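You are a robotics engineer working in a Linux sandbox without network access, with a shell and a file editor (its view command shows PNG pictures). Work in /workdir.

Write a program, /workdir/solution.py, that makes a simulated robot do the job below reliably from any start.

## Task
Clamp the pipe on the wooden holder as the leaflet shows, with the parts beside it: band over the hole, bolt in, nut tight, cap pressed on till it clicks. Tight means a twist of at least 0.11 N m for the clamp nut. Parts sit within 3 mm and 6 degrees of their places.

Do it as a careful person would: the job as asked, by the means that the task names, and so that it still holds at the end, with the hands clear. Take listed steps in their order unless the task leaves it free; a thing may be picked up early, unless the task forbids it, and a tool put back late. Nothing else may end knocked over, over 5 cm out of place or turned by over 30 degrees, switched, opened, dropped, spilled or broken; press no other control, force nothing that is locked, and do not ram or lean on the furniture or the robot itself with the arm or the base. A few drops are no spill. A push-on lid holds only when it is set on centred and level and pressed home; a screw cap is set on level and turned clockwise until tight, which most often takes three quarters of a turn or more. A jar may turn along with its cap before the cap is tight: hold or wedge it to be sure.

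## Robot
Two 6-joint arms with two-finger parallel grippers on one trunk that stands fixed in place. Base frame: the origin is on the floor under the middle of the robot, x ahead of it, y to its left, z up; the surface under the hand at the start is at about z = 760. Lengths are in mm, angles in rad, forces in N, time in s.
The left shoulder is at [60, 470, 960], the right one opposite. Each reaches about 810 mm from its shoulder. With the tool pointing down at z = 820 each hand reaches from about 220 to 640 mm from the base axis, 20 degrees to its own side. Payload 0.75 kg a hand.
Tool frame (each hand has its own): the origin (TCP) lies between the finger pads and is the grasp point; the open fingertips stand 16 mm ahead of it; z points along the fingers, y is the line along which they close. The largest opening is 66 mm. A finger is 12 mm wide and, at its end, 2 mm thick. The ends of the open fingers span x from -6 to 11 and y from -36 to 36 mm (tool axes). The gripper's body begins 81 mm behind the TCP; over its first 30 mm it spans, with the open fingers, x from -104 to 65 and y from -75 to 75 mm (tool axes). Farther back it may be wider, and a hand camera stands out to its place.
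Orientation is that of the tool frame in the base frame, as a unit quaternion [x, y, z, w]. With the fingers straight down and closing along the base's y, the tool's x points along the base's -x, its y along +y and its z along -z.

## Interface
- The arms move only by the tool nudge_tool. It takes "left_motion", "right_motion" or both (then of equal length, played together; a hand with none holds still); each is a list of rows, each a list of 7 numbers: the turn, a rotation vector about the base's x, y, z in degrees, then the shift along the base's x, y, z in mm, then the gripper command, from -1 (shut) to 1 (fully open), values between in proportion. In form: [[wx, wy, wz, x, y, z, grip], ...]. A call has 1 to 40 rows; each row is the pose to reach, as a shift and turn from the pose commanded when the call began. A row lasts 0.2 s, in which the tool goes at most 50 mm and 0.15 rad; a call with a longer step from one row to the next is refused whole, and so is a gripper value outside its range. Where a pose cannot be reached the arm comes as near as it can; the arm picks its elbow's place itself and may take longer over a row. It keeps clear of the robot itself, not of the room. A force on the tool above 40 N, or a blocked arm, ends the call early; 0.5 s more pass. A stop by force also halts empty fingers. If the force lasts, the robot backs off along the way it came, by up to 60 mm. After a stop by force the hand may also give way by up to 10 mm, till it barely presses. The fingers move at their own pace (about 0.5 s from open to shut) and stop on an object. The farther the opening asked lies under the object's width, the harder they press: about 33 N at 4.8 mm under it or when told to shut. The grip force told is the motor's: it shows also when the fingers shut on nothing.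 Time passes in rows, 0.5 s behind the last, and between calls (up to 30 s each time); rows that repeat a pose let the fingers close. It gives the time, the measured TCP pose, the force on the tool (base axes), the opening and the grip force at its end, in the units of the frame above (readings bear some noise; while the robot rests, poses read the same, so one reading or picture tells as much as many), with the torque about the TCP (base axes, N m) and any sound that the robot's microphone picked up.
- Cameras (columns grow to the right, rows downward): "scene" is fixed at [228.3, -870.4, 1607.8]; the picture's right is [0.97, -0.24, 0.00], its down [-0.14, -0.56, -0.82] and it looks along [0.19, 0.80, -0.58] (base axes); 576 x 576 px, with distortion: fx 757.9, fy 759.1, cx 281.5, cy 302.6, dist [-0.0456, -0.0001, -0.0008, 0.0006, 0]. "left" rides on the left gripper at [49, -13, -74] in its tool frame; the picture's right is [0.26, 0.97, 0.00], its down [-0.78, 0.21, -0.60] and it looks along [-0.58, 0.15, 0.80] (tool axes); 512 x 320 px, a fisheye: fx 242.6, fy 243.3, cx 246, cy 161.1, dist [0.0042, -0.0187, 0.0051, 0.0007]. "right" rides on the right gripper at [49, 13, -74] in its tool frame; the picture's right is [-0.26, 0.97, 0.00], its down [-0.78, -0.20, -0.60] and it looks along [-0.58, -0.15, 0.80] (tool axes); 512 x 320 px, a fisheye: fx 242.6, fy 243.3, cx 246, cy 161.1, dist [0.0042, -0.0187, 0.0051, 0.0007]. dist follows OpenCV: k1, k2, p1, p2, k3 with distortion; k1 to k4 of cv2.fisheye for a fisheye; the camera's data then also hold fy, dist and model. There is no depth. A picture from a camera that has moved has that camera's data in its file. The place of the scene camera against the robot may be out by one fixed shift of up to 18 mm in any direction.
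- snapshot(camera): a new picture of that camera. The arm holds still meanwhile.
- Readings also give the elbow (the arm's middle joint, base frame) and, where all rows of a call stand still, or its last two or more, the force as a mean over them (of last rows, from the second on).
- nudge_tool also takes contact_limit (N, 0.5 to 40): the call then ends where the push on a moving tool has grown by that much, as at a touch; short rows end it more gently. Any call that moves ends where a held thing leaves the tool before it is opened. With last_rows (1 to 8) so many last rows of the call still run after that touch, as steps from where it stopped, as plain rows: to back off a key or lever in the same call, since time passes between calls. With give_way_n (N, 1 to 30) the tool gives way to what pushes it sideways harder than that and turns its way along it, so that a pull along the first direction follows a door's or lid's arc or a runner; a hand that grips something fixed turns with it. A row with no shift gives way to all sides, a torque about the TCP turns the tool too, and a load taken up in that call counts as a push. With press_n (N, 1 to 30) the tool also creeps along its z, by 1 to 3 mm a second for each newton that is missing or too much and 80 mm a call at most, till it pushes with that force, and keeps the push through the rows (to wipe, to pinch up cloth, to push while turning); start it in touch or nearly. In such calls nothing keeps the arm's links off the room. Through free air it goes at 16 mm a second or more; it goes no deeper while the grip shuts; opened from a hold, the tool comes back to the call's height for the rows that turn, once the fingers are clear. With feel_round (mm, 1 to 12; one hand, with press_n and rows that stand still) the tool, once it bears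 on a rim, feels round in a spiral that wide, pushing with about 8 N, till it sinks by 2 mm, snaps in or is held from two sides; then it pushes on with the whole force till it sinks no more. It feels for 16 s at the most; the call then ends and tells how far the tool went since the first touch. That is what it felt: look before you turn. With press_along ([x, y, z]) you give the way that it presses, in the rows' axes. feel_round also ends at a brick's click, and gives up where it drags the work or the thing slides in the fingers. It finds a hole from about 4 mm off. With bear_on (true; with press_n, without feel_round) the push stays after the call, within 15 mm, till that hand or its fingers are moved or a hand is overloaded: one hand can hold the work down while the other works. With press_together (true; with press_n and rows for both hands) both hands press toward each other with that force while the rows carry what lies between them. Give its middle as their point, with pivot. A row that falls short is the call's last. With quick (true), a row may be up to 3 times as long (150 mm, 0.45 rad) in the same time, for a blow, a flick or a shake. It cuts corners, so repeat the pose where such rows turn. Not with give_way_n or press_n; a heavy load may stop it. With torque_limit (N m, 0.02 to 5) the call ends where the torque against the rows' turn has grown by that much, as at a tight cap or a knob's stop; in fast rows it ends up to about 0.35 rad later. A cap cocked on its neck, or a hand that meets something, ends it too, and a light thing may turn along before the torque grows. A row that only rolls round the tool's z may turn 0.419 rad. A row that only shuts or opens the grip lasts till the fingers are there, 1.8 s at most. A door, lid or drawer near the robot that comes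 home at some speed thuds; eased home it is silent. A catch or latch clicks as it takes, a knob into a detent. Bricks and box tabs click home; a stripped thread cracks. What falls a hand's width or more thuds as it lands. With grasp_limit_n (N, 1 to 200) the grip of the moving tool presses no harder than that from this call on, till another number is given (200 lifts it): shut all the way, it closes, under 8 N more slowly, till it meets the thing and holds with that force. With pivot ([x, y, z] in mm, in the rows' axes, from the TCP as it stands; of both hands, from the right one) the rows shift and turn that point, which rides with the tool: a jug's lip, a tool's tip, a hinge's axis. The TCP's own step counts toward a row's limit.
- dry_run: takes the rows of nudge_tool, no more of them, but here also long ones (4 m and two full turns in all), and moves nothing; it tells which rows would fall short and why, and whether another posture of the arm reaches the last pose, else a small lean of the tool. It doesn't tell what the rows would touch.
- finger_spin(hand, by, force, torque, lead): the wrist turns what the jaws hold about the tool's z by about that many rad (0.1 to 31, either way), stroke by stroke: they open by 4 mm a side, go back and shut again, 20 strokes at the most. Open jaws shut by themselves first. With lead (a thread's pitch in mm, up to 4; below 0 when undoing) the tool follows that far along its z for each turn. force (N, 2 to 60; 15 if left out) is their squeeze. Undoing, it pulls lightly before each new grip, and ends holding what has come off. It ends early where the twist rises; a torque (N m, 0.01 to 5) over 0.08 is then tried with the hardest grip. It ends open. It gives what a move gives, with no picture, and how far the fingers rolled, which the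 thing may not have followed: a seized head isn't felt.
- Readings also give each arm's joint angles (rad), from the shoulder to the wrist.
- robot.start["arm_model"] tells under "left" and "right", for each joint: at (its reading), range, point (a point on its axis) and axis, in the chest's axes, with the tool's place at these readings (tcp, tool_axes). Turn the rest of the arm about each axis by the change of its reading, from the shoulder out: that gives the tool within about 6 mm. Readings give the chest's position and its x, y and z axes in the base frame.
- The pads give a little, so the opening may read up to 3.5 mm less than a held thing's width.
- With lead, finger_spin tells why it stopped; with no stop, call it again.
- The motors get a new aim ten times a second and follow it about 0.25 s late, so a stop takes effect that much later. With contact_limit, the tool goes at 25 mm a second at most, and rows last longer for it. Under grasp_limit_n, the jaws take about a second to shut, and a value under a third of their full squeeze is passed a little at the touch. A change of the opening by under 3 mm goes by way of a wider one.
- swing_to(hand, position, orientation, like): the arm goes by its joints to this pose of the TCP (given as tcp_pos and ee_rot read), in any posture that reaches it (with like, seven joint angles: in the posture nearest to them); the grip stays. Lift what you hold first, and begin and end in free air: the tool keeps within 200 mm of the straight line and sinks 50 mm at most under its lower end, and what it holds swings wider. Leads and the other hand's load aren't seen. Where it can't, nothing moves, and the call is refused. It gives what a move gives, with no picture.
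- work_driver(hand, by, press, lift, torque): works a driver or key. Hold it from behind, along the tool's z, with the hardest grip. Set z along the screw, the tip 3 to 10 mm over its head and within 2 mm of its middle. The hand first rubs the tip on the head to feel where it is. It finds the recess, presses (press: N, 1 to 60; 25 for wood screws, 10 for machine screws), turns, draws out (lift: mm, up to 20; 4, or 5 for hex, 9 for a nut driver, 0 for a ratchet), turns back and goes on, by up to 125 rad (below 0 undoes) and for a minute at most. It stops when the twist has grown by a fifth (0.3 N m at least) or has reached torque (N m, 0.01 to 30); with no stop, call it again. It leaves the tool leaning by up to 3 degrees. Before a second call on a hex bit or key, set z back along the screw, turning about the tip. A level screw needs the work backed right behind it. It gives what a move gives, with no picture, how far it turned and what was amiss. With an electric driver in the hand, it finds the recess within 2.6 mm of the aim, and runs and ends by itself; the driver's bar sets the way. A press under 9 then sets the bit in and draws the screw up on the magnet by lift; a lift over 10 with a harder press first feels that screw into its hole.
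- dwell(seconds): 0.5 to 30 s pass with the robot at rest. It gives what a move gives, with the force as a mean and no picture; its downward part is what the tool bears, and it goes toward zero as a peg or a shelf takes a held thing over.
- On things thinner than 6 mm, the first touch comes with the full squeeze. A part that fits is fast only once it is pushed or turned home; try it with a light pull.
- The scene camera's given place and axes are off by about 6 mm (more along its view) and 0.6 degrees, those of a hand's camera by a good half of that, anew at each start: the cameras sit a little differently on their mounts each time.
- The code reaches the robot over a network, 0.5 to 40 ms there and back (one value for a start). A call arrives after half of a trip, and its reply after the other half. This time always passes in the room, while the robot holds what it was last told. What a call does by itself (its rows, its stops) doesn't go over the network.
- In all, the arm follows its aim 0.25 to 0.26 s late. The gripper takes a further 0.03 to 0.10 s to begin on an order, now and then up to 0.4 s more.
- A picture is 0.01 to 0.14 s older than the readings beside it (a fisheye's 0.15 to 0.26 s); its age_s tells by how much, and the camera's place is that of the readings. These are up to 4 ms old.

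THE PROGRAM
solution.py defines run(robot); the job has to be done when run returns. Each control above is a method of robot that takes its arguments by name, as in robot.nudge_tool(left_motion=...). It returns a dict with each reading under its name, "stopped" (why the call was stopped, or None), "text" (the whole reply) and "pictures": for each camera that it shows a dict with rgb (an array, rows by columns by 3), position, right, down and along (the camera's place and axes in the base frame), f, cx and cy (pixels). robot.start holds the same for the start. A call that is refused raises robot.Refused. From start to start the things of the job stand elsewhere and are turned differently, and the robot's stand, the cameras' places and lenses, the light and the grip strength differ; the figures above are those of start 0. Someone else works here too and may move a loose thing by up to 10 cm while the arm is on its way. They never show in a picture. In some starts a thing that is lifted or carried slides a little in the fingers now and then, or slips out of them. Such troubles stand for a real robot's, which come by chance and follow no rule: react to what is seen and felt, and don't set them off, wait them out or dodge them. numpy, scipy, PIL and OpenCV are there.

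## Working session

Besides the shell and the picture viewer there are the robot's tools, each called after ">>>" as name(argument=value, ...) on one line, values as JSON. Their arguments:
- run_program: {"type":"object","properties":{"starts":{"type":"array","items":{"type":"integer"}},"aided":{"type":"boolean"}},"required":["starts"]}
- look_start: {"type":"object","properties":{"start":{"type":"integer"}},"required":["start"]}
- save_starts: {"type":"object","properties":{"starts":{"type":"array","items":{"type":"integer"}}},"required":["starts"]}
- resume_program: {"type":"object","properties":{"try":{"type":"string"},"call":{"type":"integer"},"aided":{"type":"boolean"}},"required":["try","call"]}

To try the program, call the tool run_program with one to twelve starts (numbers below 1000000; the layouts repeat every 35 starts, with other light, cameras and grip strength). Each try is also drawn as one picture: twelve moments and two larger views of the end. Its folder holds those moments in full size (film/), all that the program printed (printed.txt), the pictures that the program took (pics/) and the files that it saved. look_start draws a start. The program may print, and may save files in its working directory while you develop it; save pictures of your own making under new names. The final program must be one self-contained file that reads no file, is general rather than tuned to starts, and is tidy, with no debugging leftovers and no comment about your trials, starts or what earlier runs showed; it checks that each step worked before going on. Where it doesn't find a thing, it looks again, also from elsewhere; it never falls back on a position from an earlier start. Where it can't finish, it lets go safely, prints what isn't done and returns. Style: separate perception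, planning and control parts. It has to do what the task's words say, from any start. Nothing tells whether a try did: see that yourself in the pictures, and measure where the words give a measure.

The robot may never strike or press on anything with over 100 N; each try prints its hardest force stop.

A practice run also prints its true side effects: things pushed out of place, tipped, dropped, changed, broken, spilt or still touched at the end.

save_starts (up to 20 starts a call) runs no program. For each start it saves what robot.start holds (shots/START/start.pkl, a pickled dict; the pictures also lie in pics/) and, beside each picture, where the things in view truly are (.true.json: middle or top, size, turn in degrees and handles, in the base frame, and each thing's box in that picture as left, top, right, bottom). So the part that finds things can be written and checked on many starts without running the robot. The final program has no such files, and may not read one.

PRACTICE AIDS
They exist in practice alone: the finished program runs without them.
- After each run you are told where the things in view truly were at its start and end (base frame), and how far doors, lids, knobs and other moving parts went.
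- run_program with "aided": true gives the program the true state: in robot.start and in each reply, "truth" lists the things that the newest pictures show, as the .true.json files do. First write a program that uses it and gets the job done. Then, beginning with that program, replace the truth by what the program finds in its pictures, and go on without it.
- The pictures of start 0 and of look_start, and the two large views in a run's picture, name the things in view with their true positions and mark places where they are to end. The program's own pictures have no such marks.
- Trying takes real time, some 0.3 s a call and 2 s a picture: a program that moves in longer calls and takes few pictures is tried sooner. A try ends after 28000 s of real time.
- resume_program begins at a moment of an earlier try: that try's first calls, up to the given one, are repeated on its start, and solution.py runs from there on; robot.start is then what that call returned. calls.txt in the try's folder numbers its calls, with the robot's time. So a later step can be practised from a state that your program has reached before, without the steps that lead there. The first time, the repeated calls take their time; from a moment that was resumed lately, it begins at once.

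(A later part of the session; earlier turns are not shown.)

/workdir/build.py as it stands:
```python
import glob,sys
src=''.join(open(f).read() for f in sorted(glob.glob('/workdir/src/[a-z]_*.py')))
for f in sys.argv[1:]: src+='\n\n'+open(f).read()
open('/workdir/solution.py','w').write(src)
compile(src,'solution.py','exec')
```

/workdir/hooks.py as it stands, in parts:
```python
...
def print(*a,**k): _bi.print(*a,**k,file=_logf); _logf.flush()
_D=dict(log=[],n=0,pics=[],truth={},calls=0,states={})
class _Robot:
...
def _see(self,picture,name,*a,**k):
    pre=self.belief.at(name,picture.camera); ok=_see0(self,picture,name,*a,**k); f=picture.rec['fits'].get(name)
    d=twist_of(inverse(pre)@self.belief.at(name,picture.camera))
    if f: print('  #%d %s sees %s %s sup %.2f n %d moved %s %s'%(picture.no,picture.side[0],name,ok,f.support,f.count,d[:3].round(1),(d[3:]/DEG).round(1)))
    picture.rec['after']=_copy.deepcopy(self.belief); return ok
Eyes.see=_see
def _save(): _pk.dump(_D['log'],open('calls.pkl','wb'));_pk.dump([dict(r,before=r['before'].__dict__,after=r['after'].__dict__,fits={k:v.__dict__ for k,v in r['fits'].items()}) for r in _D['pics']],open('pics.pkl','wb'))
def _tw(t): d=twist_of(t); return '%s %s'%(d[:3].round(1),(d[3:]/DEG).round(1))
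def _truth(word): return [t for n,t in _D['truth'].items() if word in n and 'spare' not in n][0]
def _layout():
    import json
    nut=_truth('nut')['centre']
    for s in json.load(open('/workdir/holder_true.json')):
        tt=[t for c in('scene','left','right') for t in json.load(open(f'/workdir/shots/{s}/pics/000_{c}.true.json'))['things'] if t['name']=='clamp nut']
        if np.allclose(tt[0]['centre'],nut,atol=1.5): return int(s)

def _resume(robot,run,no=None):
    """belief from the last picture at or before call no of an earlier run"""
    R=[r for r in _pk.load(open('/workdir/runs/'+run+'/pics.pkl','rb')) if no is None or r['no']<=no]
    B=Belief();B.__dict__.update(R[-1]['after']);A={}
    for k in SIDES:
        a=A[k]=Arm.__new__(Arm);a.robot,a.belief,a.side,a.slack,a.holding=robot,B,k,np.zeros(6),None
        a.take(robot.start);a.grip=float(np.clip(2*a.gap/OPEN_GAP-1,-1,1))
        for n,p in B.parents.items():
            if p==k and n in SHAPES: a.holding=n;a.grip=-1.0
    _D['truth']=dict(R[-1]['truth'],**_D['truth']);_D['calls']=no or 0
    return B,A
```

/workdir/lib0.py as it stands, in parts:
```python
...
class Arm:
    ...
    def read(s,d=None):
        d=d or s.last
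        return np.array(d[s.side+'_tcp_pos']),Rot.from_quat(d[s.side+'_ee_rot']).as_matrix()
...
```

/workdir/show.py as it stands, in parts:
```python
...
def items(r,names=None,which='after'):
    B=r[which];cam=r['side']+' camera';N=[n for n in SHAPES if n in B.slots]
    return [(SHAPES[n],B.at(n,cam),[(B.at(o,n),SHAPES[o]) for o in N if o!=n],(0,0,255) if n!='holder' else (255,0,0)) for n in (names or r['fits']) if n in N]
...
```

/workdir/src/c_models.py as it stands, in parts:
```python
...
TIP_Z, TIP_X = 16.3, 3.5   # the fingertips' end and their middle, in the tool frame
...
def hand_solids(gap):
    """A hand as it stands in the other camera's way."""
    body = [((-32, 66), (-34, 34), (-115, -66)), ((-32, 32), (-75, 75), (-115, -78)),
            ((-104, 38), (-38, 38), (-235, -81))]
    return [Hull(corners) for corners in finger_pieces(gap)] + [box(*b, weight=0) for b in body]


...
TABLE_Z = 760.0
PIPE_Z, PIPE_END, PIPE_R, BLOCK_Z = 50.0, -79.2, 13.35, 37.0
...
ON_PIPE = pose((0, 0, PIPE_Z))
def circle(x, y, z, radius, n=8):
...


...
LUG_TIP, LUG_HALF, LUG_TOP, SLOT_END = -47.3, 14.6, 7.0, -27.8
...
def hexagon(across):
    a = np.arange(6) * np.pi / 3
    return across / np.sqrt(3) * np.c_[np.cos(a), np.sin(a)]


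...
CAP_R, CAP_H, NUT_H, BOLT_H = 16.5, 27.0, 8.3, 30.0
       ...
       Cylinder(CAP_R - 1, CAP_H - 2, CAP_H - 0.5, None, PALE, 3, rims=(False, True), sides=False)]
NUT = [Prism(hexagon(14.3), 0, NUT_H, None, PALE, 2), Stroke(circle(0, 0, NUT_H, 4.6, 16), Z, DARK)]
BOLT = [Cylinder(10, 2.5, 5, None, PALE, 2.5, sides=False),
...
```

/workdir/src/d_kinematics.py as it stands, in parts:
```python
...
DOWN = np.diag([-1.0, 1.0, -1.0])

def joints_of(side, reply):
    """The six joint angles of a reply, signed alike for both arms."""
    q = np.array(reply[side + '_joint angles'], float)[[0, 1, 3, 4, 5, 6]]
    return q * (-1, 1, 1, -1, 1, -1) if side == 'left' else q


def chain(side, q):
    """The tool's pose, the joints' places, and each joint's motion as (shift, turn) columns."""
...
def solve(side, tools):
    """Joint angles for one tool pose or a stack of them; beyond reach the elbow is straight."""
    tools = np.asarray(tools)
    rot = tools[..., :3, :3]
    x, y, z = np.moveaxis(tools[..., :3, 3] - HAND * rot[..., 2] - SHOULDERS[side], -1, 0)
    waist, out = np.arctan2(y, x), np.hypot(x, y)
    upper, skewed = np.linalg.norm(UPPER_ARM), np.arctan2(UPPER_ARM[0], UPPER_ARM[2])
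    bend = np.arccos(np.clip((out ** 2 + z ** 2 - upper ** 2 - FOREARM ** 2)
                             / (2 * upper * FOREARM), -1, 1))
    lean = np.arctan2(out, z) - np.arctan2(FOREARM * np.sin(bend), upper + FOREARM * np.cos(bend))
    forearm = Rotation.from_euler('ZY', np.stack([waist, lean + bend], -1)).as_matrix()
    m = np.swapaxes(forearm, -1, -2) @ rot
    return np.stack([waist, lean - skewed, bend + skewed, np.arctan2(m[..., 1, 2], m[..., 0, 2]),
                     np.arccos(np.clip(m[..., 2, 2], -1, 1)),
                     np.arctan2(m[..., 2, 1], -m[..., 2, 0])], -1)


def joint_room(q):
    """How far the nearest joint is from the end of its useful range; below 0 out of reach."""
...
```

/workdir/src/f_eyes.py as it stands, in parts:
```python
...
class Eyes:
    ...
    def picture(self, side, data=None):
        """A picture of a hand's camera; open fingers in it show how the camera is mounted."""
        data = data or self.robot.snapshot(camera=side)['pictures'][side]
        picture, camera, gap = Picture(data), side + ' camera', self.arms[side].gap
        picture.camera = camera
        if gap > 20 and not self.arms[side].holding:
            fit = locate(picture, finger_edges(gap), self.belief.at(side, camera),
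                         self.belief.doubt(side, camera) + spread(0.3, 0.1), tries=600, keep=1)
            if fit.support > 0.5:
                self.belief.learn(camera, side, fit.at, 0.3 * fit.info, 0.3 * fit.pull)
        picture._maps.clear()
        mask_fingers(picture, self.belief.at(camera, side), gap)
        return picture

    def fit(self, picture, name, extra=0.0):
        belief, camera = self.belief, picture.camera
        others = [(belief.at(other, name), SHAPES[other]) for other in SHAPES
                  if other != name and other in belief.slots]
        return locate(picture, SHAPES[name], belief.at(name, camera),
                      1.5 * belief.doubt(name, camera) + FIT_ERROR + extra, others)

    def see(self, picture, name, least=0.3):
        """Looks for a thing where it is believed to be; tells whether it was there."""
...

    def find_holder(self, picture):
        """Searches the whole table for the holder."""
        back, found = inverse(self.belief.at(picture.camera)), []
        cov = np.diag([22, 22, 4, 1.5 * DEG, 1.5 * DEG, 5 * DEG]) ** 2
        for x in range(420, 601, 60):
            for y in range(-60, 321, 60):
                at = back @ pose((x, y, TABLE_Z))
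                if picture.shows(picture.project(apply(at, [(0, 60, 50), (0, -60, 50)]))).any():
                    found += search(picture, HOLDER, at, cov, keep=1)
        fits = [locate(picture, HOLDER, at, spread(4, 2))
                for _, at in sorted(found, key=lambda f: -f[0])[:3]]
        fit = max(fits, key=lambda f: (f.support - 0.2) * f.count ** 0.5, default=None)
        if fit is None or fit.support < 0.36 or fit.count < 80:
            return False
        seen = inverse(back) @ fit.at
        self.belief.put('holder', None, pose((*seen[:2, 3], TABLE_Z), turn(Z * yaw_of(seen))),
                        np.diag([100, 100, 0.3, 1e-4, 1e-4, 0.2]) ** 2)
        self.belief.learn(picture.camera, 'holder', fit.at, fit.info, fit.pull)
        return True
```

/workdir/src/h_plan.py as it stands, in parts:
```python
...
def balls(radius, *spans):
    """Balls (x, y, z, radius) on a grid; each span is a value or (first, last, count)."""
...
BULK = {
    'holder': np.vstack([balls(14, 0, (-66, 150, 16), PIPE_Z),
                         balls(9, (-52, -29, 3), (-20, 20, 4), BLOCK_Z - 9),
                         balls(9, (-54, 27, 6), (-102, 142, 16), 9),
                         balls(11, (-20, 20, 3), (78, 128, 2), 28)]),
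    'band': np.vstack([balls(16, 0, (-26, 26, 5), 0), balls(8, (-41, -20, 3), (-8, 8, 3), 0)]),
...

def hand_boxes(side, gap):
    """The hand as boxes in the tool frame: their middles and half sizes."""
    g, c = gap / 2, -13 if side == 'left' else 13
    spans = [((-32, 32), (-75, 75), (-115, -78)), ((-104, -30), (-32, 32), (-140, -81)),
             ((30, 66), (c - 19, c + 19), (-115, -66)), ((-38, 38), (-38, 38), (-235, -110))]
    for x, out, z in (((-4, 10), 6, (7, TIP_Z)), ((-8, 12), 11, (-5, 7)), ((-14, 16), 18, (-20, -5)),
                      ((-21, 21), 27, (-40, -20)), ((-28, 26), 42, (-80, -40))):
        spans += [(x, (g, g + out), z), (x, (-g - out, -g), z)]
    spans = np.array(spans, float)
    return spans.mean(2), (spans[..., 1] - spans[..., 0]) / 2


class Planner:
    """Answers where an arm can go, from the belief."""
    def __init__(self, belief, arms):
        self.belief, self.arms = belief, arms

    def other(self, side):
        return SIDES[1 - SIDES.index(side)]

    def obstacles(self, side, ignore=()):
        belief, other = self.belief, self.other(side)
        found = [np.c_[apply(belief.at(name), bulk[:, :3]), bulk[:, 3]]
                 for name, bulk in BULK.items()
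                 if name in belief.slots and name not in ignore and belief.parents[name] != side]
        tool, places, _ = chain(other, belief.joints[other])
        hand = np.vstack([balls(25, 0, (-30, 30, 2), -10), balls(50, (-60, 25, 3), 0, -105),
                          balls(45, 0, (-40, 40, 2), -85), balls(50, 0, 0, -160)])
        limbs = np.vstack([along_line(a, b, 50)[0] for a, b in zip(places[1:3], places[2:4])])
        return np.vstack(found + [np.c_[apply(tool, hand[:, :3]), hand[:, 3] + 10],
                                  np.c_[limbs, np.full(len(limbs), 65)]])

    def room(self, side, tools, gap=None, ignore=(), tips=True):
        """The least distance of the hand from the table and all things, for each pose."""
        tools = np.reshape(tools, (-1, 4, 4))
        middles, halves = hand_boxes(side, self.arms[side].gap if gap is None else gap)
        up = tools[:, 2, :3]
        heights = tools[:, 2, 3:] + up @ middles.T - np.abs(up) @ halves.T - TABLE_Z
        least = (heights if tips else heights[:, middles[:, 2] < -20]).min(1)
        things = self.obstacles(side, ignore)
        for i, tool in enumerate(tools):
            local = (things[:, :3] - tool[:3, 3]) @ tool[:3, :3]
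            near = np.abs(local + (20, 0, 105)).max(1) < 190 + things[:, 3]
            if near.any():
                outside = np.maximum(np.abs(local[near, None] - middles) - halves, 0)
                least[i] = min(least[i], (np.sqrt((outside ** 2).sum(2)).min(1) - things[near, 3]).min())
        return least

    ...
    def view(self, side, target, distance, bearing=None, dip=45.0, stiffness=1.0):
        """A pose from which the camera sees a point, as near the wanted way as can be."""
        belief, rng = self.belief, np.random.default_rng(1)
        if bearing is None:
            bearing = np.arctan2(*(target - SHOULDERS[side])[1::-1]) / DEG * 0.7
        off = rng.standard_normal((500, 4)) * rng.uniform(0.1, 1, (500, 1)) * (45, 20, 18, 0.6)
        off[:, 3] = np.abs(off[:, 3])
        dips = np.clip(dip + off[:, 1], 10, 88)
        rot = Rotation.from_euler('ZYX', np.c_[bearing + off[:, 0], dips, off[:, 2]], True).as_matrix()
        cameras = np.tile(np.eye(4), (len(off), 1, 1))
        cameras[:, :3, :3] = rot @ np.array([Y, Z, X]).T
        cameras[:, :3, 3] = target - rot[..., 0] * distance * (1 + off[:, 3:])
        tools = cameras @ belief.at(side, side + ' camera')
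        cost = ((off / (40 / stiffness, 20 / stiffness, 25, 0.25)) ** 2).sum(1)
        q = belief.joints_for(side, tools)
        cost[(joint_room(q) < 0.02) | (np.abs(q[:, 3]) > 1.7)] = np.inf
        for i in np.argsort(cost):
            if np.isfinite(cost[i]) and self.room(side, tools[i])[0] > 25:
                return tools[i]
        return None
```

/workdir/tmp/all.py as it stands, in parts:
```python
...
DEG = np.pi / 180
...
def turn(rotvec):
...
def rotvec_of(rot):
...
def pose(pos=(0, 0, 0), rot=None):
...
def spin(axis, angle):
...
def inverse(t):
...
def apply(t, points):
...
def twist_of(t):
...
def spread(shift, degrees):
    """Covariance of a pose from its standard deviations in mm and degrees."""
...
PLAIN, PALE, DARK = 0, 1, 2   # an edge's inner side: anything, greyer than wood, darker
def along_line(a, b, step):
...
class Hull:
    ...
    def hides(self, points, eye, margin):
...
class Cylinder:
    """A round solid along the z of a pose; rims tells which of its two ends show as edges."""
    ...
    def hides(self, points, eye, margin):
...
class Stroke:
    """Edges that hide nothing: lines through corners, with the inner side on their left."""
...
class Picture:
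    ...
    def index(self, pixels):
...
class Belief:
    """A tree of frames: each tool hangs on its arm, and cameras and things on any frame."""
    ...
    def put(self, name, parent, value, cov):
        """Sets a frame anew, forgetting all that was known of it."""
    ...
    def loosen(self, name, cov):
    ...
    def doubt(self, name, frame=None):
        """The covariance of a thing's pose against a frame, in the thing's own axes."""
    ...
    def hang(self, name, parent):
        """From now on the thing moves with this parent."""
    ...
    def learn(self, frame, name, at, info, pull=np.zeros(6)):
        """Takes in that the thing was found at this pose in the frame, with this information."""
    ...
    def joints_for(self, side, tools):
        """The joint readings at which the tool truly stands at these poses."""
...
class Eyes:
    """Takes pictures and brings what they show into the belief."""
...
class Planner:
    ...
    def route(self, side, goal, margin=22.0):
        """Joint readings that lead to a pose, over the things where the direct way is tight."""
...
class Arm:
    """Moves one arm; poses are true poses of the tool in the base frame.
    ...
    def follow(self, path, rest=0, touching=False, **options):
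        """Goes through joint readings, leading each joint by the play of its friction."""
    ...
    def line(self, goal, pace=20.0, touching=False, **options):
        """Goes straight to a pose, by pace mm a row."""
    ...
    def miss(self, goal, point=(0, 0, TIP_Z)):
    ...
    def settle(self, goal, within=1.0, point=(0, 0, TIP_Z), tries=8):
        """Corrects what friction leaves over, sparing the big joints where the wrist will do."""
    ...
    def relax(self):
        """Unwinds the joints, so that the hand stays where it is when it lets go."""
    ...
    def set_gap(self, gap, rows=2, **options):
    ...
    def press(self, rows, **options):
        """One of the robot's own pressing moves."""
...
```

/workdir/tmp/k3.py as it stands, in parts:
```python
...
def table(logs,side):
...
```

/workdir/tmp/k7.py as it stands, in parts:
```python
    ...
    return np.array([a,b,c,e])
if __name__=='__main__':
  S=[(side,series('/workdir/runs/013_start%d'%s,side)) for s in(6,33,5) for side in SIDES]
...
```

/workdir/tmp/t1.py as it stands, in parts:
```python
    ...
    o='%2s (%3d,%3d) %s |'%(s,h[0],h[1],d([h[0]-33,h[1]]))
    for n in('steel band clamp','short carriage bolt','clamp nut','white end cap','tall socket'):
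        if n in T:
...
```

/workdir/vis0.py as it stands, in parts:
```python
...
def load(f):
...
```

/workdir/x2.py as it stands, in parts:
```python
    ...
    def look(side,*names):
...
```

View /workdir/tmp/a.png

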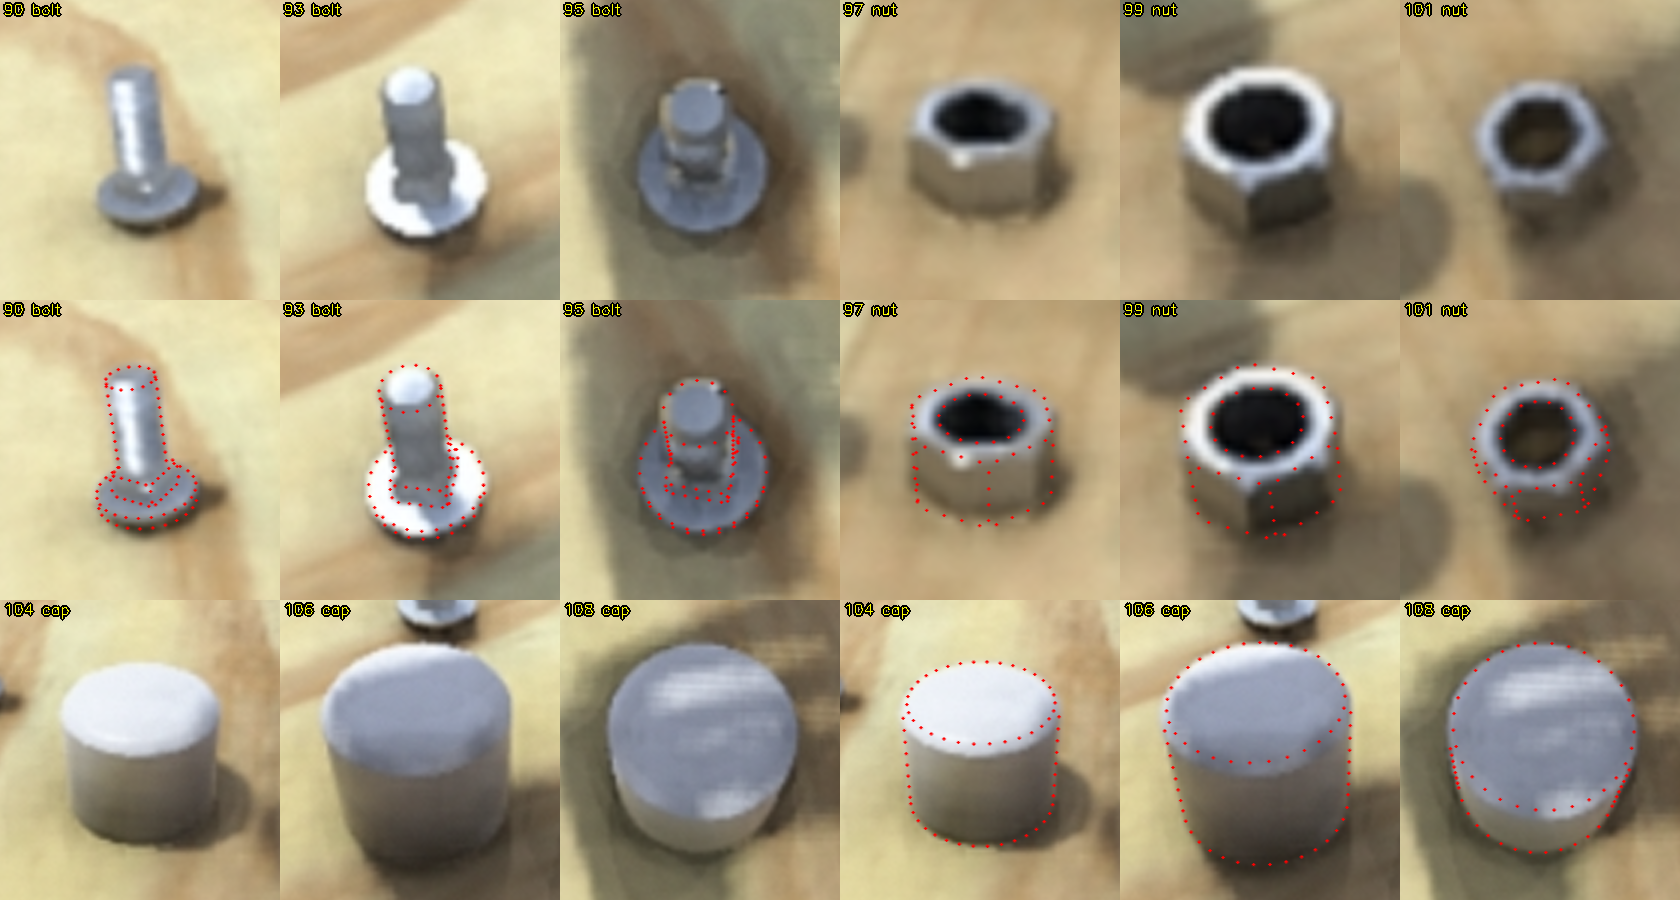

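```bash
cd /workdir && python3 - <<'E'
p='/workdir/src/c_models.py';s=open(p).read()
s=s.replace("a = np.arange(6) * np.pi / 3\n","a = (np.arange(6) + 0.5) * np.pi / 3\n")
old=s[s.index("CAP = ["):s.index("NUT = [")]
s=s.replace(old,"CAP = [Cylinder(CAP_R, 0, CAP_H - 2.3, None, PALE, 3)]\n")
s=s.replace("Stroke(circle(0, 0, NUT_H, 4.6, 16), Z, DARK)","Stroke(circle(0, 0, NUT_H, 4.8, 16), Z, DARK)")
s+='''BAND_AT_REST = pose((0, 0, 15.3)) @ spin(Y, -11 * DEG)   # on the table the lugs' tips rest too


def on_table(name, x, y, yaw):
    """The pose of a thing that rests on the table."""
    at = pose((x, y, TABLE_Z)) @ spin(Z, yaw)
    return at @ BAND_AT_REST if name == 'band' else at
'''
open(p,'w').write(s)
p='/workdir/src/f_eyes.py';s=open(p).read()
s=s.replace('''                  if other != name and other in belief.slots]
''','''                  if other != name and other in belief.slots]
        hand = other_side(picture.side)
        others.append((belief.at(hand, name), hand_solids(self.arms[hand].gap)))
''')
s=s.replace("picture.camera = camera\n","picture.side, picture.camera = side, camera\n")
s=s.replace('''    def find_holder(''','''    def look(self, side, *names, least=0.25):
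        """Takes a picture and tells which of the things it shows where they should be."""
        picture = self.picture(side)
        return [name for name in names if self.see(picture, name, least)]

    def find_holder(''')
open(p,'w').write(s)
p='/workdir/src/d_kinematics.py';s=open(p).read()
s=s.replace('''def joints_of(''','''def other_side(side):
    return SIDES[1 - SIDES.index(side)]


def joints_of(''')
open(p,'w').write(s)
p='/workdir/src/h_plan.py';s=open(p).read()
old=s[s.index("    def other(self, side):"):s.index("    def room(")]
new='''    def obstacles(self, side, ignore=()):
        belief, other = self.belief, other_side(side)
        found = [np.c_[apply(belief.at(name), bulk[:, :3]), bulk[:, 3]]
                 for name, bulk in BULK.items()
                 if name in belief.slots and name not in ignore and belief.parents[name] != side]
        for q in [] if 'arm' in ignore else [belief.joints[other], *self.booked[other]]:
            tool, places, _ = chain(other, q)
            limbs = np.vstack([along_line(a, b, 50)[0] for a, b in zip(places[1:3], places[2:4])])
            found += [np.c_[apply(tool, HAND_BULK[:, :3]), HAND_BULK[:, 3]],
                      np.c_[limbs, np.full(len(limbs), 65)]]
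        return np.vstack(found)

'''
s=s.replace(old,new)
s=s.replace("        self.belief, self.arms = belief, arms\n","        self.belief, self.arms = belief, arms\n        self.booked = {side: [] for side in SIDES}   # postures that an arm is about to take\n")
s=s.replace('''

def hand_boxes(''','''HAND_BULK = np.vstack([balls(32, 0, (-30, 30, 2), -10), balls(58, (-60, 25, 3), 0, -105),
                       balls(52, 0, (-40, 40, 2), -85), balls(58, 0, 0, -160)])


def hand_boxes(''')
s=s.replace('''        for i in np.argsort(cost):
            if np.isfinite(cost[i]) and self.room(side, tools[i])[0] > 25:
                return tools[i]
''','''        other = other_side(side)
        in_way = hand_solids(self.arms[other].gap)
        for i in np.argsort(cost):
            spot, eye = apply(belief.at(None, other), [target, cameras[i, :3, 3]])
            if np.isfinite(cost[i]) and self.room(side, tools[i])[0] > 25 \\
                    and not any(solid.hides(spot[None], eye, 0)[0] for solid in in_way):
                return tools[i]
''')
open(p,'w').write(s)
E
cat > src/i_grasp.py <<'E'

# ======================================================================================
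# Planning: how each part is held, and which arm does the work
# ======================================================================================

BOLT_X = SLOT_END - 5.2            # the bolt's axis when it is home in the slots
BAND_OFF = PIPE_END - 38           # the band's middle when it just meets the pipe
CAP_HOME = PIPE_END + 22           # the cap's rim when it is pressed home


class Grasp:
    """The tool's pose in a part's frame, given by the point of the pads that meets a spot."""

    def __init__(self, spot, rot, pad, opening, cost):
        self.at, self.opening, self.cost = pose(spot - rot @ pad, rot), opening, cost


def band_grasps():
    for end, lean, roll, flip in itertools.product((-1, 1), (0, 12, 24, 34), (-11, -3, 5), (-1, 1)):
        rot = turn(-Y * roll * DEG) @ turn(-X * end * lean * DEG) @ turn(Z * flip * np.pi / 2) @ DOWN
        yield Grasp(Y * end * 23, rot, (1.5, 0, 10.5), 44,
                    ((lean - 20) / 25) ** 2 + ((roll + 8) / 16) ** 2 + 0.5 * (flip != end))


def bolt_grasps():
    for yaw, lean in itertools.product((0, 22, 45, 68), (0, 7, 14)):
        rot = turn(Z * yaw * DEG) @ turn(-Y * lean * DEG) @ DOWN
        yield Grasp(Z * (22 + lean / 12), rot, (2.5, 0, TIP_Z), 26, (lean / 9) ** 2 + 0.3 * (yaw > 0))


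def nut_grasps():
    for lean in (0, 4, 8, 20):
        rot = turn(-Y * lean * DEG) @ DOWN
        yield Grasp(Z * (1.6 + lean / 12), rot, (1, 0, TIP_Z), 28, (lean / 5) ** 2)


def cap_grasps():
    for lean in (-50, -40, -30, -22, 22, 30, 38):
        rot = turn(Y * lean * DEG) @ DOWN
        yield Grasp(Z * 17, rot, (1.5, 0, 8), 50, ((abs(lean) - 25) / 20) ** 2)


def turns(count):
    return np.array([spin(Z, 2 * np.pi * k / count) for k in range(count)])


GRASPS = {'band': list(band_grasps()), 'bolt': list(bolt_grasps()), 'nut': list(nut_grasps()),
          'cap': list(cap_grasps())}
ALIKE = {'band': turns(1), 'bolt': turns(4), 'nut': turns(6), 'cap': turns(24)}
ALIKE_AT_WORK = dict(ALIKE, nut=turns(24))
CAP_ON_PIPE = ON_PIPE @ spin(X, np.pi / 2)
WORK = {   # where each part goes on the holder, from the start of its way to its place
    'band': [pose((0, y, PIPE_Z)) for y in (BAND_OFF - 12, -60, 0)],
    'bolt': [pose((x, 0, BLOCK_Z)) for x in (-64, BOLT_X)],
    'nut': [pose((BOLT_X, 0, z)) for z in (BLOCK_Z + BOLT_H + 8, PIPE_Z + LUG_TOP)],
    'cap': [pose((0, y, 0)) @ CAP_ON_PIPE for y in (PIPE_END - 12, CAP_HOME)],
}


class Chooser:
    """Chooses arms, grasps, and places on the table where a part can change hands."""

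    def __init__(self, belief, planner):
        self.belief, self.planner = belief, planner

    def strain(self, side, tools):
        """How awkward poses are for an arm: stretched, twisted, or out of reach."""
        q = self.belief.joints_for(side, tools)
        cost = (np.maximum(0, 1.0 - q[..., 2]) / 0.3) ** 2 + (q[..., 3] / 1.2) ** 2 \
            + ((q[..., 5] - 0.5 * q[..., 0]) / 2.2) ** 2 + (np.maximum(0, 0.5 - q[..., 4]) / 0.2) ** 2
        return np.where(joint_room(q) < 0, np.inf, cost)

    def best_turn(self, side, name, places, alike, held, opening, ignore):
        """The (cost, turn) of the part that suits the arm best at all of these places."""
        tools = np.asarray(places)[None] @ alike[:, None] @ held
        costs = self.strain(side, tools).max(1)
        best = (np.inf, None)
        for i in np.argsort(costs):
            if costs[i] >= best[0]:
                break
            room = self.planner.room(side, tools[i], opening, (name, 'arm', *ignore), tips=False).min()
            if room > 1.5:
                best = min(best, (costs[i] + (max(0, 14 - room) / 7) ** 2, alike[i]), key=lambda b: b[0])
        return best

    def at_work(self, side, name, held, opening):
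        places = self.belief.at('holder') @ WORK[name]
        ignore = ('band', 'bolt') if name in ('bolt', 'nut') else ()
        return self.best_turn(side, name, places, ALIKE_AT_WORK[name], held, opening, ignore)

    def at_rest(self, side, name, at, grasp):
        return self.best_turn(side, name, [at, pose(30 * Z) @ at], ALIKE[name], grasp.at,
                              grasp.opening, ())

    def workers(self, name):
        """All (cost, side, grasp) with which the part can be brought to its place, best first."""
        options = [(g.cost + self.at_work(side, name, g.at, g.opening)[0], side, g)
                   for side in SIDES for g in GRASPS[name]]
        return sorted((o for o in options if np.isfinite(o[0])), key=lambda o: o[0])

    def taker(self, name, at, options, limit=np.inf):
        """The best (cost, side, grasp, turn) of the options for taking the part from a pose."""
        best = (limit, None, None, None)
        for cost, side, grasp in options:
            if cost < best[0]:
                more, alike = self.at_rest(side, name, at, grasp)
                best = min(best, (cost + more, side, grasp, alike), key=lambda b: b[0])
        return best

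    def free_spots(self, name):
        """Resting poses with room all round, the roomiest first."""
        holder = self.belief.at('holder')[:3, 3]
        spots = np.array([on_table(name, x, holder[1] + y, yaw * DEG)
                          for x in range(320, 601, 30) for y in range(-300, 151, 30)
                          for yaw in ((-35, 0, 35) if name == 'band' else (0,))])
        things, bulk = self.planner.obstacles('left', (name, 'arm')), BULK[name]
        room = np.array([(np.linalg.norm(apply(at, bulk[:, :3])[:, None] - things[:, :3], axis=2)
                          - things[:, 3] - bulk[:, 3:]).min() for at in spots])
        return spots[room > 22], room[room > 22]

    def plan(self, name):
        """(side, grasp, turn, stop); stop is a pose to set the part down at first, or None."""
        here, workers = self.belief.at(name), self.workers(name)
        cost, *direct = self.taker(name, here, workers)
        best = (cost, (*direct, None))
        if workers and cost > workers[0][0] + DETOUR:
            carriers = [(0.3 * g.cost + more, side, g, alike) for side in SIDES for g in GRASPS[name]
                        for more, alike in [self.at_rest(side, name, here, g)] if np.isfinite(more)]
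            carriers = sorted(carriers, key=lambda c: c[0])[:6]
            spots, room = self.free_spots(name)
            guess = (np.maximum(0, 60 - room) / 25) ** 2
            for options in (workers[:8], carriers):
                guess = guess + np.min([o[0] + self.strain(o[1], spots[:, None] @ ALIKE[name] @ o[2].at)
                                        .min(1) for o in options] + [np.full(len(spots), np.inf)], 0)
            for i in np.argsort(guess)[:12]:
                second = self.taker(name, spots[i], workers[:8])[0] + (max(0, 60 - room[i]) / 25) ** 2
                for first, side, grasp, alike in carriers:
                    more, there = self.at_rest(side, name, spots[i], grasp)
                    total = DETOUR + 0.5 * (first + more) + second
                    if total < best[0]:
                        best = (total, (side, grasp, alike, spots[i] @ there @ inverse(alike)))
        return best[1] if np.isfinite(best[0]) else None


DETOUR = 3.0   # what setting a part down on the way is held to cost
E
cat > tmp/g1.py <<'E'
import sys;sys.path.insert(0,'/workdir')
from dev import *
class R0: pass
H=json.load(open('/workdir/holder_true.json'))
NAMES={'band':'steel band clamp','bolt':'short carriage bolt','nut':'clamp nut','cap':'white end cap','socket':'tall socket'}
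def world(s):
    r=R0();r.start=pickle.load(open(f'/workdir/shots/{s}/start.pkl','rb'))
    B=Belief();A={k:Arm(r,B,k) for k in SIDES};P=Planner(B,A);C=Chooser(B,P)
    T={t['name']:t for c in('scene','left','right') for t in json.load(open(f'/workdir/shots/{s}/pics/000_{c}.true.json'))['things']}
    B.put('holder',None,pose((*H[s][:2],TABLE_Z)),np.eye(6))
    for n,w in NAMES.items():
        t=T[w];at=on_table(n,*t['centre'][:2],(t['yaw']+90*(n=='band'))*DEG)
        if n=='band': at[:2,3]+=16*at[:2,0]
        B.put(n,None,at,np.eye(6))
    return B,A,P,C
if __name__=='__main__':
  for s in (sys.argv[1:] or H):
    B,A,P,C=world(s);o='%2s %s'%(s,np.round(H[s][:2]));t0=time.time()
    for n in('band','bolt','nut','cap'):
        o+=' |'
        for k in range(3):
            p=C.plan(n)
            if p is None: o+=' NONE';break
            side,g,al,stop=p;tool=B.at(n)@al@g.at
            o+=' %s%d q%.2f'%(side[0],GRASPS[n].index(g),solve(side,tool)[2])
            if stop is None:
                c,al=C.at_work(side,n,g.at,g.opening);o+=' w%.2f c%.1f'%(solve(side,B.at('holder')@WORK[n]@al@g.at)[:,2].min(),c)
                B.put(n,None,B.at('holder')@WORK[n][-1],np.eye(6));break
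            o+=' >%s'%stop[:2,3].round().astype(int);B.put(n,None,stop,np.eye(6))
    print(o,'%.0fs'%(time.time()-t0),flush=True)
E
export OMP_NUM_THREADS=1; timeout 550 python3 tmp/g1.py
```

```text
Traceback (most recent call last):
  File "/workdir/tmp/g1.py", line 22, in <module>
    p=C.plan(n)
  File "/workdir/tmp/all.py", line 1093, in plan
    here, workers = self.belief.at(name), self.workers(name)
                                          ~~~~~~~~~~~~^^^^^^
  File "/workdir/tmp/all.py", line 1067, in workers
    options = [(g.cost + self.at_work(side, name, g.at, g.opening)[0], side, g)
                         ~~~~~~~~~~~~^^^^^^^^^^^^^^^^^^^^^^^^^^^^^
  File "/workdir/tmp/all.py", line 1059, in at_work
    return self.best_turn(side, name, places, ALIKE_AT_WORK[name], held, opening, ignore)
           ~~~~~~~~~~~~~~^^^^^^^^^^^^^^^^^^^^^^^^^^^^^^^^^^^^^^^^^^^^^^^^^^^^^^^^^^^^^^^^
  File "/workdir/tmp/all.py", line 1046, in best_turn
    costs = self.strain(side, tools).max(1)
            ~~~~~~~~~~~^^^^^^^^^^^^^
  File "/workdir/tmp/all.py", line 1038, in strain
    q = self.belief.joints_for(side, tools)
  File "/workdir/tmp/all.py", line 757, in joints_for
    return solve(side, np.asarray(tools) @ inverse(self.values[side])) \
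           ~~~~~^^^^^^^^^^^^^^^^^^^^^^^^^^^^^^^^^^^^^^^^^^^^^^^^^^^^^^
  File "/workdir/tmp/all.py", line 652, in solve
    forearm = Rotation.from_euler('ZY', np.stack([waist, lean + bend], -1)).as_matrix()
              ~~~~~~~~~~~~~~~~~~~^^^^^^^^^^^^^^^^^^^^^^^^^^^^^^^^^^^^^^^^^^
  File "scipy/spatial/transform/_rotation.pyx", line 1428, in scipy.spatial.transform._rotation.Rotation.from_euler
  File "scipy/spatial/transform/_rotation.pyx", line 541, in scipy.spatial.transform._rotation._format_angles
ValueError: Expected `angles` to be at most 2-dimensional with width equal to number of axes specified, got (1, 3, 2) for shape
```

```bash
cd /workdir && python3 - <<'E'
p='/workdir/src/d_kinematics.py';s=open(p).read()
old=s[s.index("    forearm = Rotation"):s.index("    return np.stack([waist")]
new='''    c, s, cw, sw = np.cos(lean + bend), np.sin(lean + bend), np.cos(waist), np.sin(waist)
    forearm = np.array([[cw * c, sw * c, -s], [-sw, cw, 0 * c], [cw * s, sw * s, c]])
    m = np.moveaxis(forearm, (0, 1), (-2, -1)) @ rot
'''
open(p,'w').write(s.replace(old,new))
E
export OMP_NUM_THREADS=1; timeout 550 python3 tmp/g1.py
```

```text
 0 [517. 110.] | r22 q0.71 >[ 350 -160] l44 q0.95 w0.74 c2.6 | l0 q1.17 w0.95 c0.1 | l1 q0.73 w1.03 c0.0 | r6 q0.98 w0.87 c1.8 0s
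 1 [517. 110.] | r9 q0.88 >[ 350 -160] l44 q0.99 w0.74 c2.6 | r1 q0.88 >[350  20] l0 q1.15 w0.95 c0.1 | l0 q1.14 w0.93 c0.1 | r6 q1.04 w0.87 c1.8 1s
 2 [517.  10.] | r17 q1.82 w0.80 c2.8 | r8 q1.36 w0.58 c3.6 | l3 q1.09 w0.87 c0.3 | r6 q1.14 w1.08 c1.7 0s
 3 [517. 110.] | r14 q0.95 >[ 380 -130] l44 q1.09 w0.74 c2.6 | r3 q0.95 >[320 -10] l0 q1.07 w0.95 c0.1 | l0 q1.54 w0.93 c0.1 | r6 q1.09 w0.87 c1.8 1s
 4 [567. 210.] | NONE | l0 q1.56 w1.07 c0.0 | NONE | NONE 0s
 5 [467.  10.] | r14 q1.71 w0.99 c1.5 | r4 q1.43 w0.61 c2.1 | r2 q1.93 w0.62 c1.8 | r6 q1.15 w1.37 c1.9 0s
 6 [467. -40.] | r14 q1.25 w1.23 c1.5 | r0 q1.76 w0.82 c0.4 | NONE | r5 q0.98 w1.55 c2.4 0s
 7 [467.  10.] | r14 q1.25 w0.99 c1.5 | l10 q0.71 w0.81 c0.9 | l1 q1.44 w0.67 c1.4 | r6 q1.26 w1.37 c1.9 0s
 8 [467.  60.] | r20 q0.73 w0.89 c1.9 | l0 q1.00 w0.96 c0.1 | r1 q1.18 >[320   0] l0 q1.15 w0.95 c0.1 | r6 q1.04 w1.21 c1.9 0s
 9 [517. 110.] | r16 q0.75 >[ 410 -130] l44 q0.98 w0.74 c2.6 | r1 q0.84 >[350  20] l0 q1.15 w0.95 c0.1 | l0 q1.39 w0.93 c0.1 | r6 q0.94 w0.87 c1.8 1s
10 [517. 110.] | r14 q1.02 >[ 350 -160] l44 q0.95 w0.74 c2.6 | l0 q1.01 w0.95 c0.1 | r0 q1.31 >[320 -10] l0 q1.08 w0.93 c0.1 | r6 q0.98 w0.87 c1.8 0s
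11 [517. 210.] | l33 q0.81 w0.88 c1.6 | l0 q1.71 w1.36 c0.0 | l0 q1.35 w1.35 c0.0 | NONE 0s
12 [517.  60.] | r25 q1.06 >[ 410 -240] r22 q1.89 w0.67 c4.1 | r0 q1.65 >[320 -30] l1 q1.03 w0.80 c0.5 | l1 q0.94 w0.72 c1.1 | r5 q1.05 w0.98 c2.0 1s
13 [467.  60.] | r20 q1.30 w0.89 c1.9 | r0 q1.19 >[320 -30] l0 q0.92 w0.96 c0.1 | l0 q1.44 w0.95 c0.1 | r6 q0.94 w1.21 c1.9 0s
14 [517. 210.] | l35 q0.79 w1.08 c2.3 | l0 q1.34 w1.36 c0.0 | l0 q1.55 w1.35 c0.0 | NONE 0s
15 [467.  10.] | r12 q1.97 w0.79 c2.0 | l1 q1.12 w0.74 c0.8 | l1 q1.15 w0.67 c1.4 | r6 q1.69 w1.37 c1.9 0s
16 [517. 110.] | r8 q1.20 >[ 320 -160] l44 q1.03 w0.74 c2.6 | l1 q0.94 w1.11 c0.0 | l0 q1.81 w0.93 c0.1 | r6 q1.14 w0.87 c1.8 0s
17 [517.  60.] | r22 q1.43 w0.67 c4.1 | l4 q1.25 w0.71 c1.5 | l1 q1.49 w0.72 c1.1 | r5 q1.04 w0.98 c2.0 0s
18 [467. 110.] | r22 q1.45 w0.68 c4.1 | l0 q0.97 w1.23 c0.9 | l0 q1.74 w1.22 c0.0 | r6 q1.04 w0.99 c1.7 0s
19 [467.  10.] | r15 q1.55 w0.97 c1.5 | r4 q1.82 w0.61 c2.1 | r3 q1.57 >[320 100] l1 q1.69 w0.67 c1.4 | r6 q1.41 w1.37 c1.9 0s
21 [517.  60.] | r22 q1.00 w0.67 c4.1 | l2 q0.80 w0.98 c0.1 | r0 q1.23 >[320 -30] l1 q1.06 w0.72 c1.1 | r5 q1.44 w0.98 c2.0 0s
22 [517. 160.] | r15 q0.95 >[320 100] l39 q1.89 w0.85 c1.7 | l1 q0.85 w1.32 c0.0 | l0 q0.88 w1.18 c0.0 | r1 q1.00 w0.79 c1.5 0s
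23 [517.  60.] | r22 q1.74 w0.67 c4.1 | l1 q0.96 w0.80 c0.5 | l1 q1.76 w0.72 c1.1 | r1 q1.15 w1.10 c1.3 0s
24 [517. 110.] | NONE | r0 q1.10 >[320 -10] l0 q1.07 w0.95 c0.1 | l0 q1.02 w0.93 c0.1 | r6 q1.06 w0.87 c1.8 0s
25 [567. 160.] | r22 q0.88 >[ 380 -140] l46 q0.97 w0.82 c3.4 | l0 q0.88 w0.85 c0.3 | l1 q1.73 w0.96 c0.0 | NONE 0s
26 [517. 110.] | r20 q0.95 >[ 320 -160] l44 q1.03 w0.74 c2.6 | l0 q1.04 w0.95 c0.1 | l0 q1.03 w0.93 c0.1 | r6 q1.10 w0.87 c1.8 0s
27 [517. 160.] | r20 q0.87 >[410 -80] l38 q1.08 w0.84 c1.6 | l0 q1.60 w1.19 c0.0 | l0 q1.27 w1.18 c0.0 | r1 q1.14 w0.79 c1.5 0s
28 [467.  60.] | r20 q1.21 w0.89 c1.9 | r3 q1.15 >[320  30] l0 q1.31 w0.96 c0.1 | l0 q0.90 w0.95 c0.1 | r6 q1.21 w1.21 c1.9 0s
29 [517. 110.] | r8 q1.07 >[ 320 -160] l44 q1.03 w0.74 c2.6 | l1 q0.74 w1.11 c0.0 | l0 q1.58 w0.93 c0.1 | r6 q1.15 w0.87 c1.8 0s
30 [517. 110.] | r9 q1.01 >[ 350 -160] l44 q0.99 w0.74 c2.6 | l0 q1.54 w0.95 c0.1 | l0 q1.31 w0.93 c0.1 | r6 q1.12 w0.87 c1.8 0s
31 [467.  10.] | r14 q1.28 w0.99 c1.5 | r4 q2.08 w0.61 c2.1 | l1 q1.41 w0.67 c1.4 | r6 q1.70 w1.37 c1.9 0s
32 [467. 110.] | r9 q1.09 >[320 -70] l39 q1.21 w0.93 c1.6 | l9 q1.43 w1.23 c0.6 | l0 q1.12 w1.22 c0.0 | r6 q1.09 w0.99 c1.7 0s
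33 [467. -40.] | r8 q0.67 w1.02 c1.5 | r0 q1.74 w0.82 c0.4 | r0 q0.99 w0.80 c0.5 | r6 q1.21 w1.50 c1.9 0s
34 [517. 210.] | l32 q1.02 w0.87 c1.3 | l0 q1.61 w1.36 c0.0 | l0 q1.10 w1.35 c0.0 | NONE 0s
```

```bash
cd /workdir && python3 - <<'E'
s=open('hooks.py').read()
old=s[s.index("    if f: print('  #%d %s sees"):s.index("    picture.rec['after']=_copy.deepcopy(self.belief); return ok")]
new='''    B=self.belief;par=B.parents[name];x=''
    if name!='holder' and 'holder' in B.slots:
        h=B.at(name,'holder')
        if np.abs(h[:2,3]).max()<150 and par is not None: x+=' H '+_tw(h)+' sd %s'%(np.sqrt(np.diag(B.doubt(name,'holder')))*[1,1,1,57,57,57]).round(1)
        if par in SIDES and name in _D['grip']: x+=' slip '+_tw(inverse(_D['grip'][name])@B.at(name,par))
    if f: print('  #%d %s %s %s %.2f n%d d %.1f %.1f%s'%(picture.no,picture.side[0],name,'ok' if ok else 'NO',f.support,f.count,np.linalg.norm(d[:3]),np.linalg.norm(d[3:])/DEG,x))
'''
s=s.replace(old,new).replace("_D=dict(log=[],","_D=dict(grip={},log=[],")
s=s.replace("def _tw(t): d=twist_of(t); return '%s %s'%(d[:3].round(1),(d[3:]/DEG).round(1))","def _v(v): return '('+' '.join('%.1f'%x for x in v)+')'\ndef _tw(t): d=twist_of(t); return _v(d[:3])+_v(d[3:]/DEG)")
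s=s.replace("' sd %s'%(np.sqrt(np.diag(B.doubt(name,'holder')))*[1,1,1,57,57,57]).round(1)","' sd'+_v(np.sqrt(np.diag(B.doubt(name,'holder')))*[1,1,1,57,57,57])")
s=s[:s.index("def _resume")]+'''
_hang0=Belief.hang
def _hang(self,name,parent):
    _hang0(self,name,parent)
    if parent in SIDES: _D['grip'][name]=self.at(name,parent)
Belief.hang=_hang
def _wrap(cls,k,show):
    f=getattr(cls,k)
    def g(self,*a,**kw):
        n=_D['calls'];r=f(self,*a,**kw);t=show(self,r,_D['calls']-n,*a,**kw)
        if t: print('  #%d %s %s'%(_D['calls'],k,t))
        return r
    setattr(cls,k,g)
def _err(s,goal): return _v(s.tool[:3,3]-goal[:3,3])+_v(rotvec_of(s.tool[:3,:3]@goal[:3,:3].T)/DEG)+' F'+_v(s.force)
_wrap(Arm,'settle',lambda s,r,n,goal,*a,**k:'%s %s n%d q2 %.2f %s'%(s.side[0],r,n,s.q[2],_err(s,goal)) if n>0 else '')
_wrap(Arm,'line',lambda s,r,n,goal,*a,**k:'%s %s'%(s.side[0],_err(s,goal)) if k.get('touching') else '')
_wrap(Arm,'set_gap',lambda s,r,n,*a,**k:'%s %.1f f %.1f F%s'%(s.side[0],r,s.reply[s.side+'_finger_force'],_v(s.force)))
def _truths(B):
    for n,w in(('bolt','bolt'),('nut','nut'),('cap','end cap'),('socket','tall socket'),('band','band')):
        t=_truth(w);at=on_table(n,*t['centre'][:2],(t['yaw']+90*(n=='band'))*DEG)
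        if n=='band': at[:2,3]+=16*at[:2,0]
        B.put(n,None,at,np.diag([3,3,.2,.004,.004,.02 if n!='band' else .05])**2)
def run(robot):
    try: _run(_Robot(robot))
    finally: _save()
'''
open('hooks.py','w').write(s)
E
cat > src/m_handling.py <<'E'

# ======================================================================================
# Control: moving, looking, taking and setting down
# ======================================================================================

WIDTHS = {'band': 31.5, 'bolt': 9.5, 'nut': 14.3, 'cap': 33.0}
RESTING = np.diag([0, 0, 1 / 0.2, 1 / 0.004, 1 / 0.004, 0]) ** 2   # what lying on a surface tells


class Trouble(Exception):
    """A step did not work."""


class Hands:
    """Both arms with their cameras, and what they do with any part."""

    def __init__(self, robot):
        self.robot, self.belief = robot, Belief()
        self.arms = {side: Arm(robot, self.belief, side) for side in SIDES}
        self.eyes = Eyes(robot, self.belief, self.arms)
        self.planner = Planner(self.belief, self.arms)
        self.chooser = Chooser(self.belief, self.planner)

    def go(self, side, goal):
        if not self.arms[side].follow(self.planner.route(side, goal), rest=2):
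            raise Trouble(f'the {side} arm was stopped on its way')

    def park(self, side):
        home = pose((290, 340 if side == 'left' else -330, 1040), DOWN)
        if self.arms[side].miss(home) > 40:
            self.go(side, home)

    def make_way(self, side, tools):
        """Books these poses for an arm, and parks the other one if it is near them."""
        other = other_side(side)
        self.planner.booked[side] = list(self.belief.joints_for(side, tools))
        if self.planner.room(other, self.arms[other].tool, ignore=BULK)[0] < 25:
            self.park(other)

    def view(self, side, point, distance, *way):
        """Brings a camera to where it sees a point; tells whether there is such a place."""
        goal = self.planner.view(side, point, distance, *way)
        if goal is not None:
            self.go(side, goal)
        return goal is not None

    def pick(self, side, name, grasp, alike):
        arm, belief = self.arms[side], self.belief

        def goal(back=0.0):
            return pose(0.5 * back * Z) @ belief.at(name) @ alike @ grasp.at @ pose(-0.5 * back * Z)

        self.planner.booked[other_side(side)] = []
        self.make_way(side, [goal(60), goal()])
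        arm.set_gap(grasp.opening + 12, 1)
        self.go(side, goal(60))
        for back in (25, 8):
            if not self.eyes.look(side, name):
                raise Trouble(f'the {name} is not where it was')
            arm.line(goal(back), 12)
            arm.settle(goal(back), 0.3 + back / 10)
        arm.set_gap(grasp.opening, 1)
        self.eyes.look(side, name)
        arm.line(goal(2.5), 4)
        arm.settle(goal(1.5), 0.7, tries=4)
        arm.line(goal(), 4, touching=True)
        arm.set_gap(0, 3)
        if abs(arm.gap + 1 - WIDTHS[name]) > 3:
            raise Trouble(f'the fingers did not get the {name}')
        arm.holding = name
        belief.hang(name, side)
        belief.loosen(name, spread(1.0, 2.0))
        arm.line(pose(35 * Z) @ arm.tool, 9, rest=2)
        if not self.eyes.look(side, name):
            raise Trouble(f'the {name} is not in the fingers as it should be')

    def let_go(self, side, parent, opening):
        arm, name = self.arms[side], self.arms[side].holding
        arm.relax()
        arm.set_gap(opening)
        arm.holding = None
        self.belief.hang(name, parent)
        self.belief.loosen(name, spread(0.8, 2.0))

    def back_off(self, side, way=45.0):
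        arm = self.arms[side]
        arm.line(pose(0.5 * way * Z) @ arm.tool @ pose(-0.5 * way * Z), 8, rest=1)

    def held_at(self, side, at):
        """The tool's pose that brings the held part to a pose."""
        return at @ self.belief.at(side, self.arms[side].holding)

    def put_down(self, side, at, opening):
        arm, name = self.arms[side], self.arms[side].holding
        self.make_way(side, [self.held_at(side, at)])
        self.go(side, self.held_at(side, pose(25 * Z) @ at))
        self.eyes.look(side, name)
        arm.line(self.held_at(side, pose(8 * Z) @ at), 6)
        arm.settle(self.held_at(side, pose(6 * Z) @ at), 1.5)
        arm.line(self.held_at(side, pose(-2.5 * Z) @ at), 2, touching=True)
        self.let_go(side, None, opening)
        self.belief.learn(None, name, at, RESTING)
        self.back_off(side)

    def fetch(self, name):
        """Gets a part into a hand that can bring it to its place; returns the side and grasp."""
        for _ in range(3):
            plan = self.chooser.plan(name)
            if plan is None:
                raise Trouble(f'no arm can bring the {name} to its place')
            side, grasp, alike, stop = plan
            self.pick(side, name, grasp, alike)
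            if stop is None:
                return side, grasp
            self.put_down(side, stop, grasp.opening)
        raise Trouble(f'the {name} did not get to the right hand')
E
cat > x5.py <<'E'
def _run(robot):
    H=Hands(robot);B,A,E,P,C=H.belief,H.arms,H.eyes,H.planner,H.chooser
    lay=_layout();print('layout',lay)
    print(E.find_holder(E.picture('left',robot.start['pictures']['left'])),B.at('holder')[:3,3])
    _truths(B)
    at=lambda *p:apply(B.at('holder'),p)
    H.park('left')
    for br,dip in((20,50),(60,40)):
        H.view('right',at(-20,-20,40),200,br,dip);E.look('right','holder','socket','bolt','nut')
    H.park('right')
    for br,dip in((-10,50),(-60,40)):
        H.view('left',at(-20,-20,40),200,br,dip);E.look('left','holder','socket','bolt','nut')
    side,g=H.fetch('band');arm=A[side];o=other_side(side);print('BAND',side,GRASPS['band'].index(g))
    def aim(y,roll=0): return H.held_at(side,B.at('holder')@pose((0,y,PIPE_Z))@spin(Y,roll*DEG))
    H.make_way(side,[aim(BAND_OFF-12),aim(-60),aim(0)])
    H.go(side,aim(BAND_OFF-15));B.loosen('band',spread(.3,1));E.look(side,'holder','band')
    tip=lambda:apply(B.at('band',side),(0,38,0))
    arm.settle(aim(BAND_OFF-8),1.5,tip())
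    H.view(o,at(0,PIPE_END+10,PIPE_Z),190,-45 if o=='left' else 30,30);E.look(o,'holder','band')
    arm.settle(aim(BAND_OFF-4),0.6,tip());E.look(o,'holder','band');E.look(side,'holder','band')
    arm.settle(aim(BAND_OFF-3),0.6,tip())
    arm.line(aim(BAND_OFF+8),2,touching=True,rest=1);E.look(o,'holder','band')
    if B.at('band','holder')[1,3]<BAND_OFF+3:
        print(arm.press([STILL]*2,press_n=6,feel_round=4,press_along=list(B.at('holder')[:3,1]))[:0]);B.loosen('band',spread(1,2));E.look(o,'holder','band')
    up={5:0,6:2,33:4,31:8,19:15,15:25,7:2,13:2}.get(lay,2)
    arm.line(aim(-50,2),5,touching=True,rest=1);B.loosen('band',spread(.5,1));E.look(o,'holder','band')
    arm.line(aim(0,up),5,touching=True,rest=3);B.loosen('band',spread(.5,1));E.look(o,'holder','band');E.look(side,'holder','band')
    H.let_go(side,'holder',44);B.loosen('band',spread(.1,[0,5,0]));E.look(o,'holder','band');robot.dwell(seconds=3);E.look(o,'holder','band')
    H.back_off(side);B.loosen('band',spread(.1,[0,2,0]));E.look(side,'holder','band');E.look(o,'holder','band');print(_truth('band'))
    P.booked[side]=[];H.park(side)
    H.view(o,at(-35,0,45),110,-70 if o=='left' else 60,18,2);E.look(o,'holder','band');print(_truth('band'))
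E
python3 build.py hooks.py x5.py
```

```text
(no output)
```

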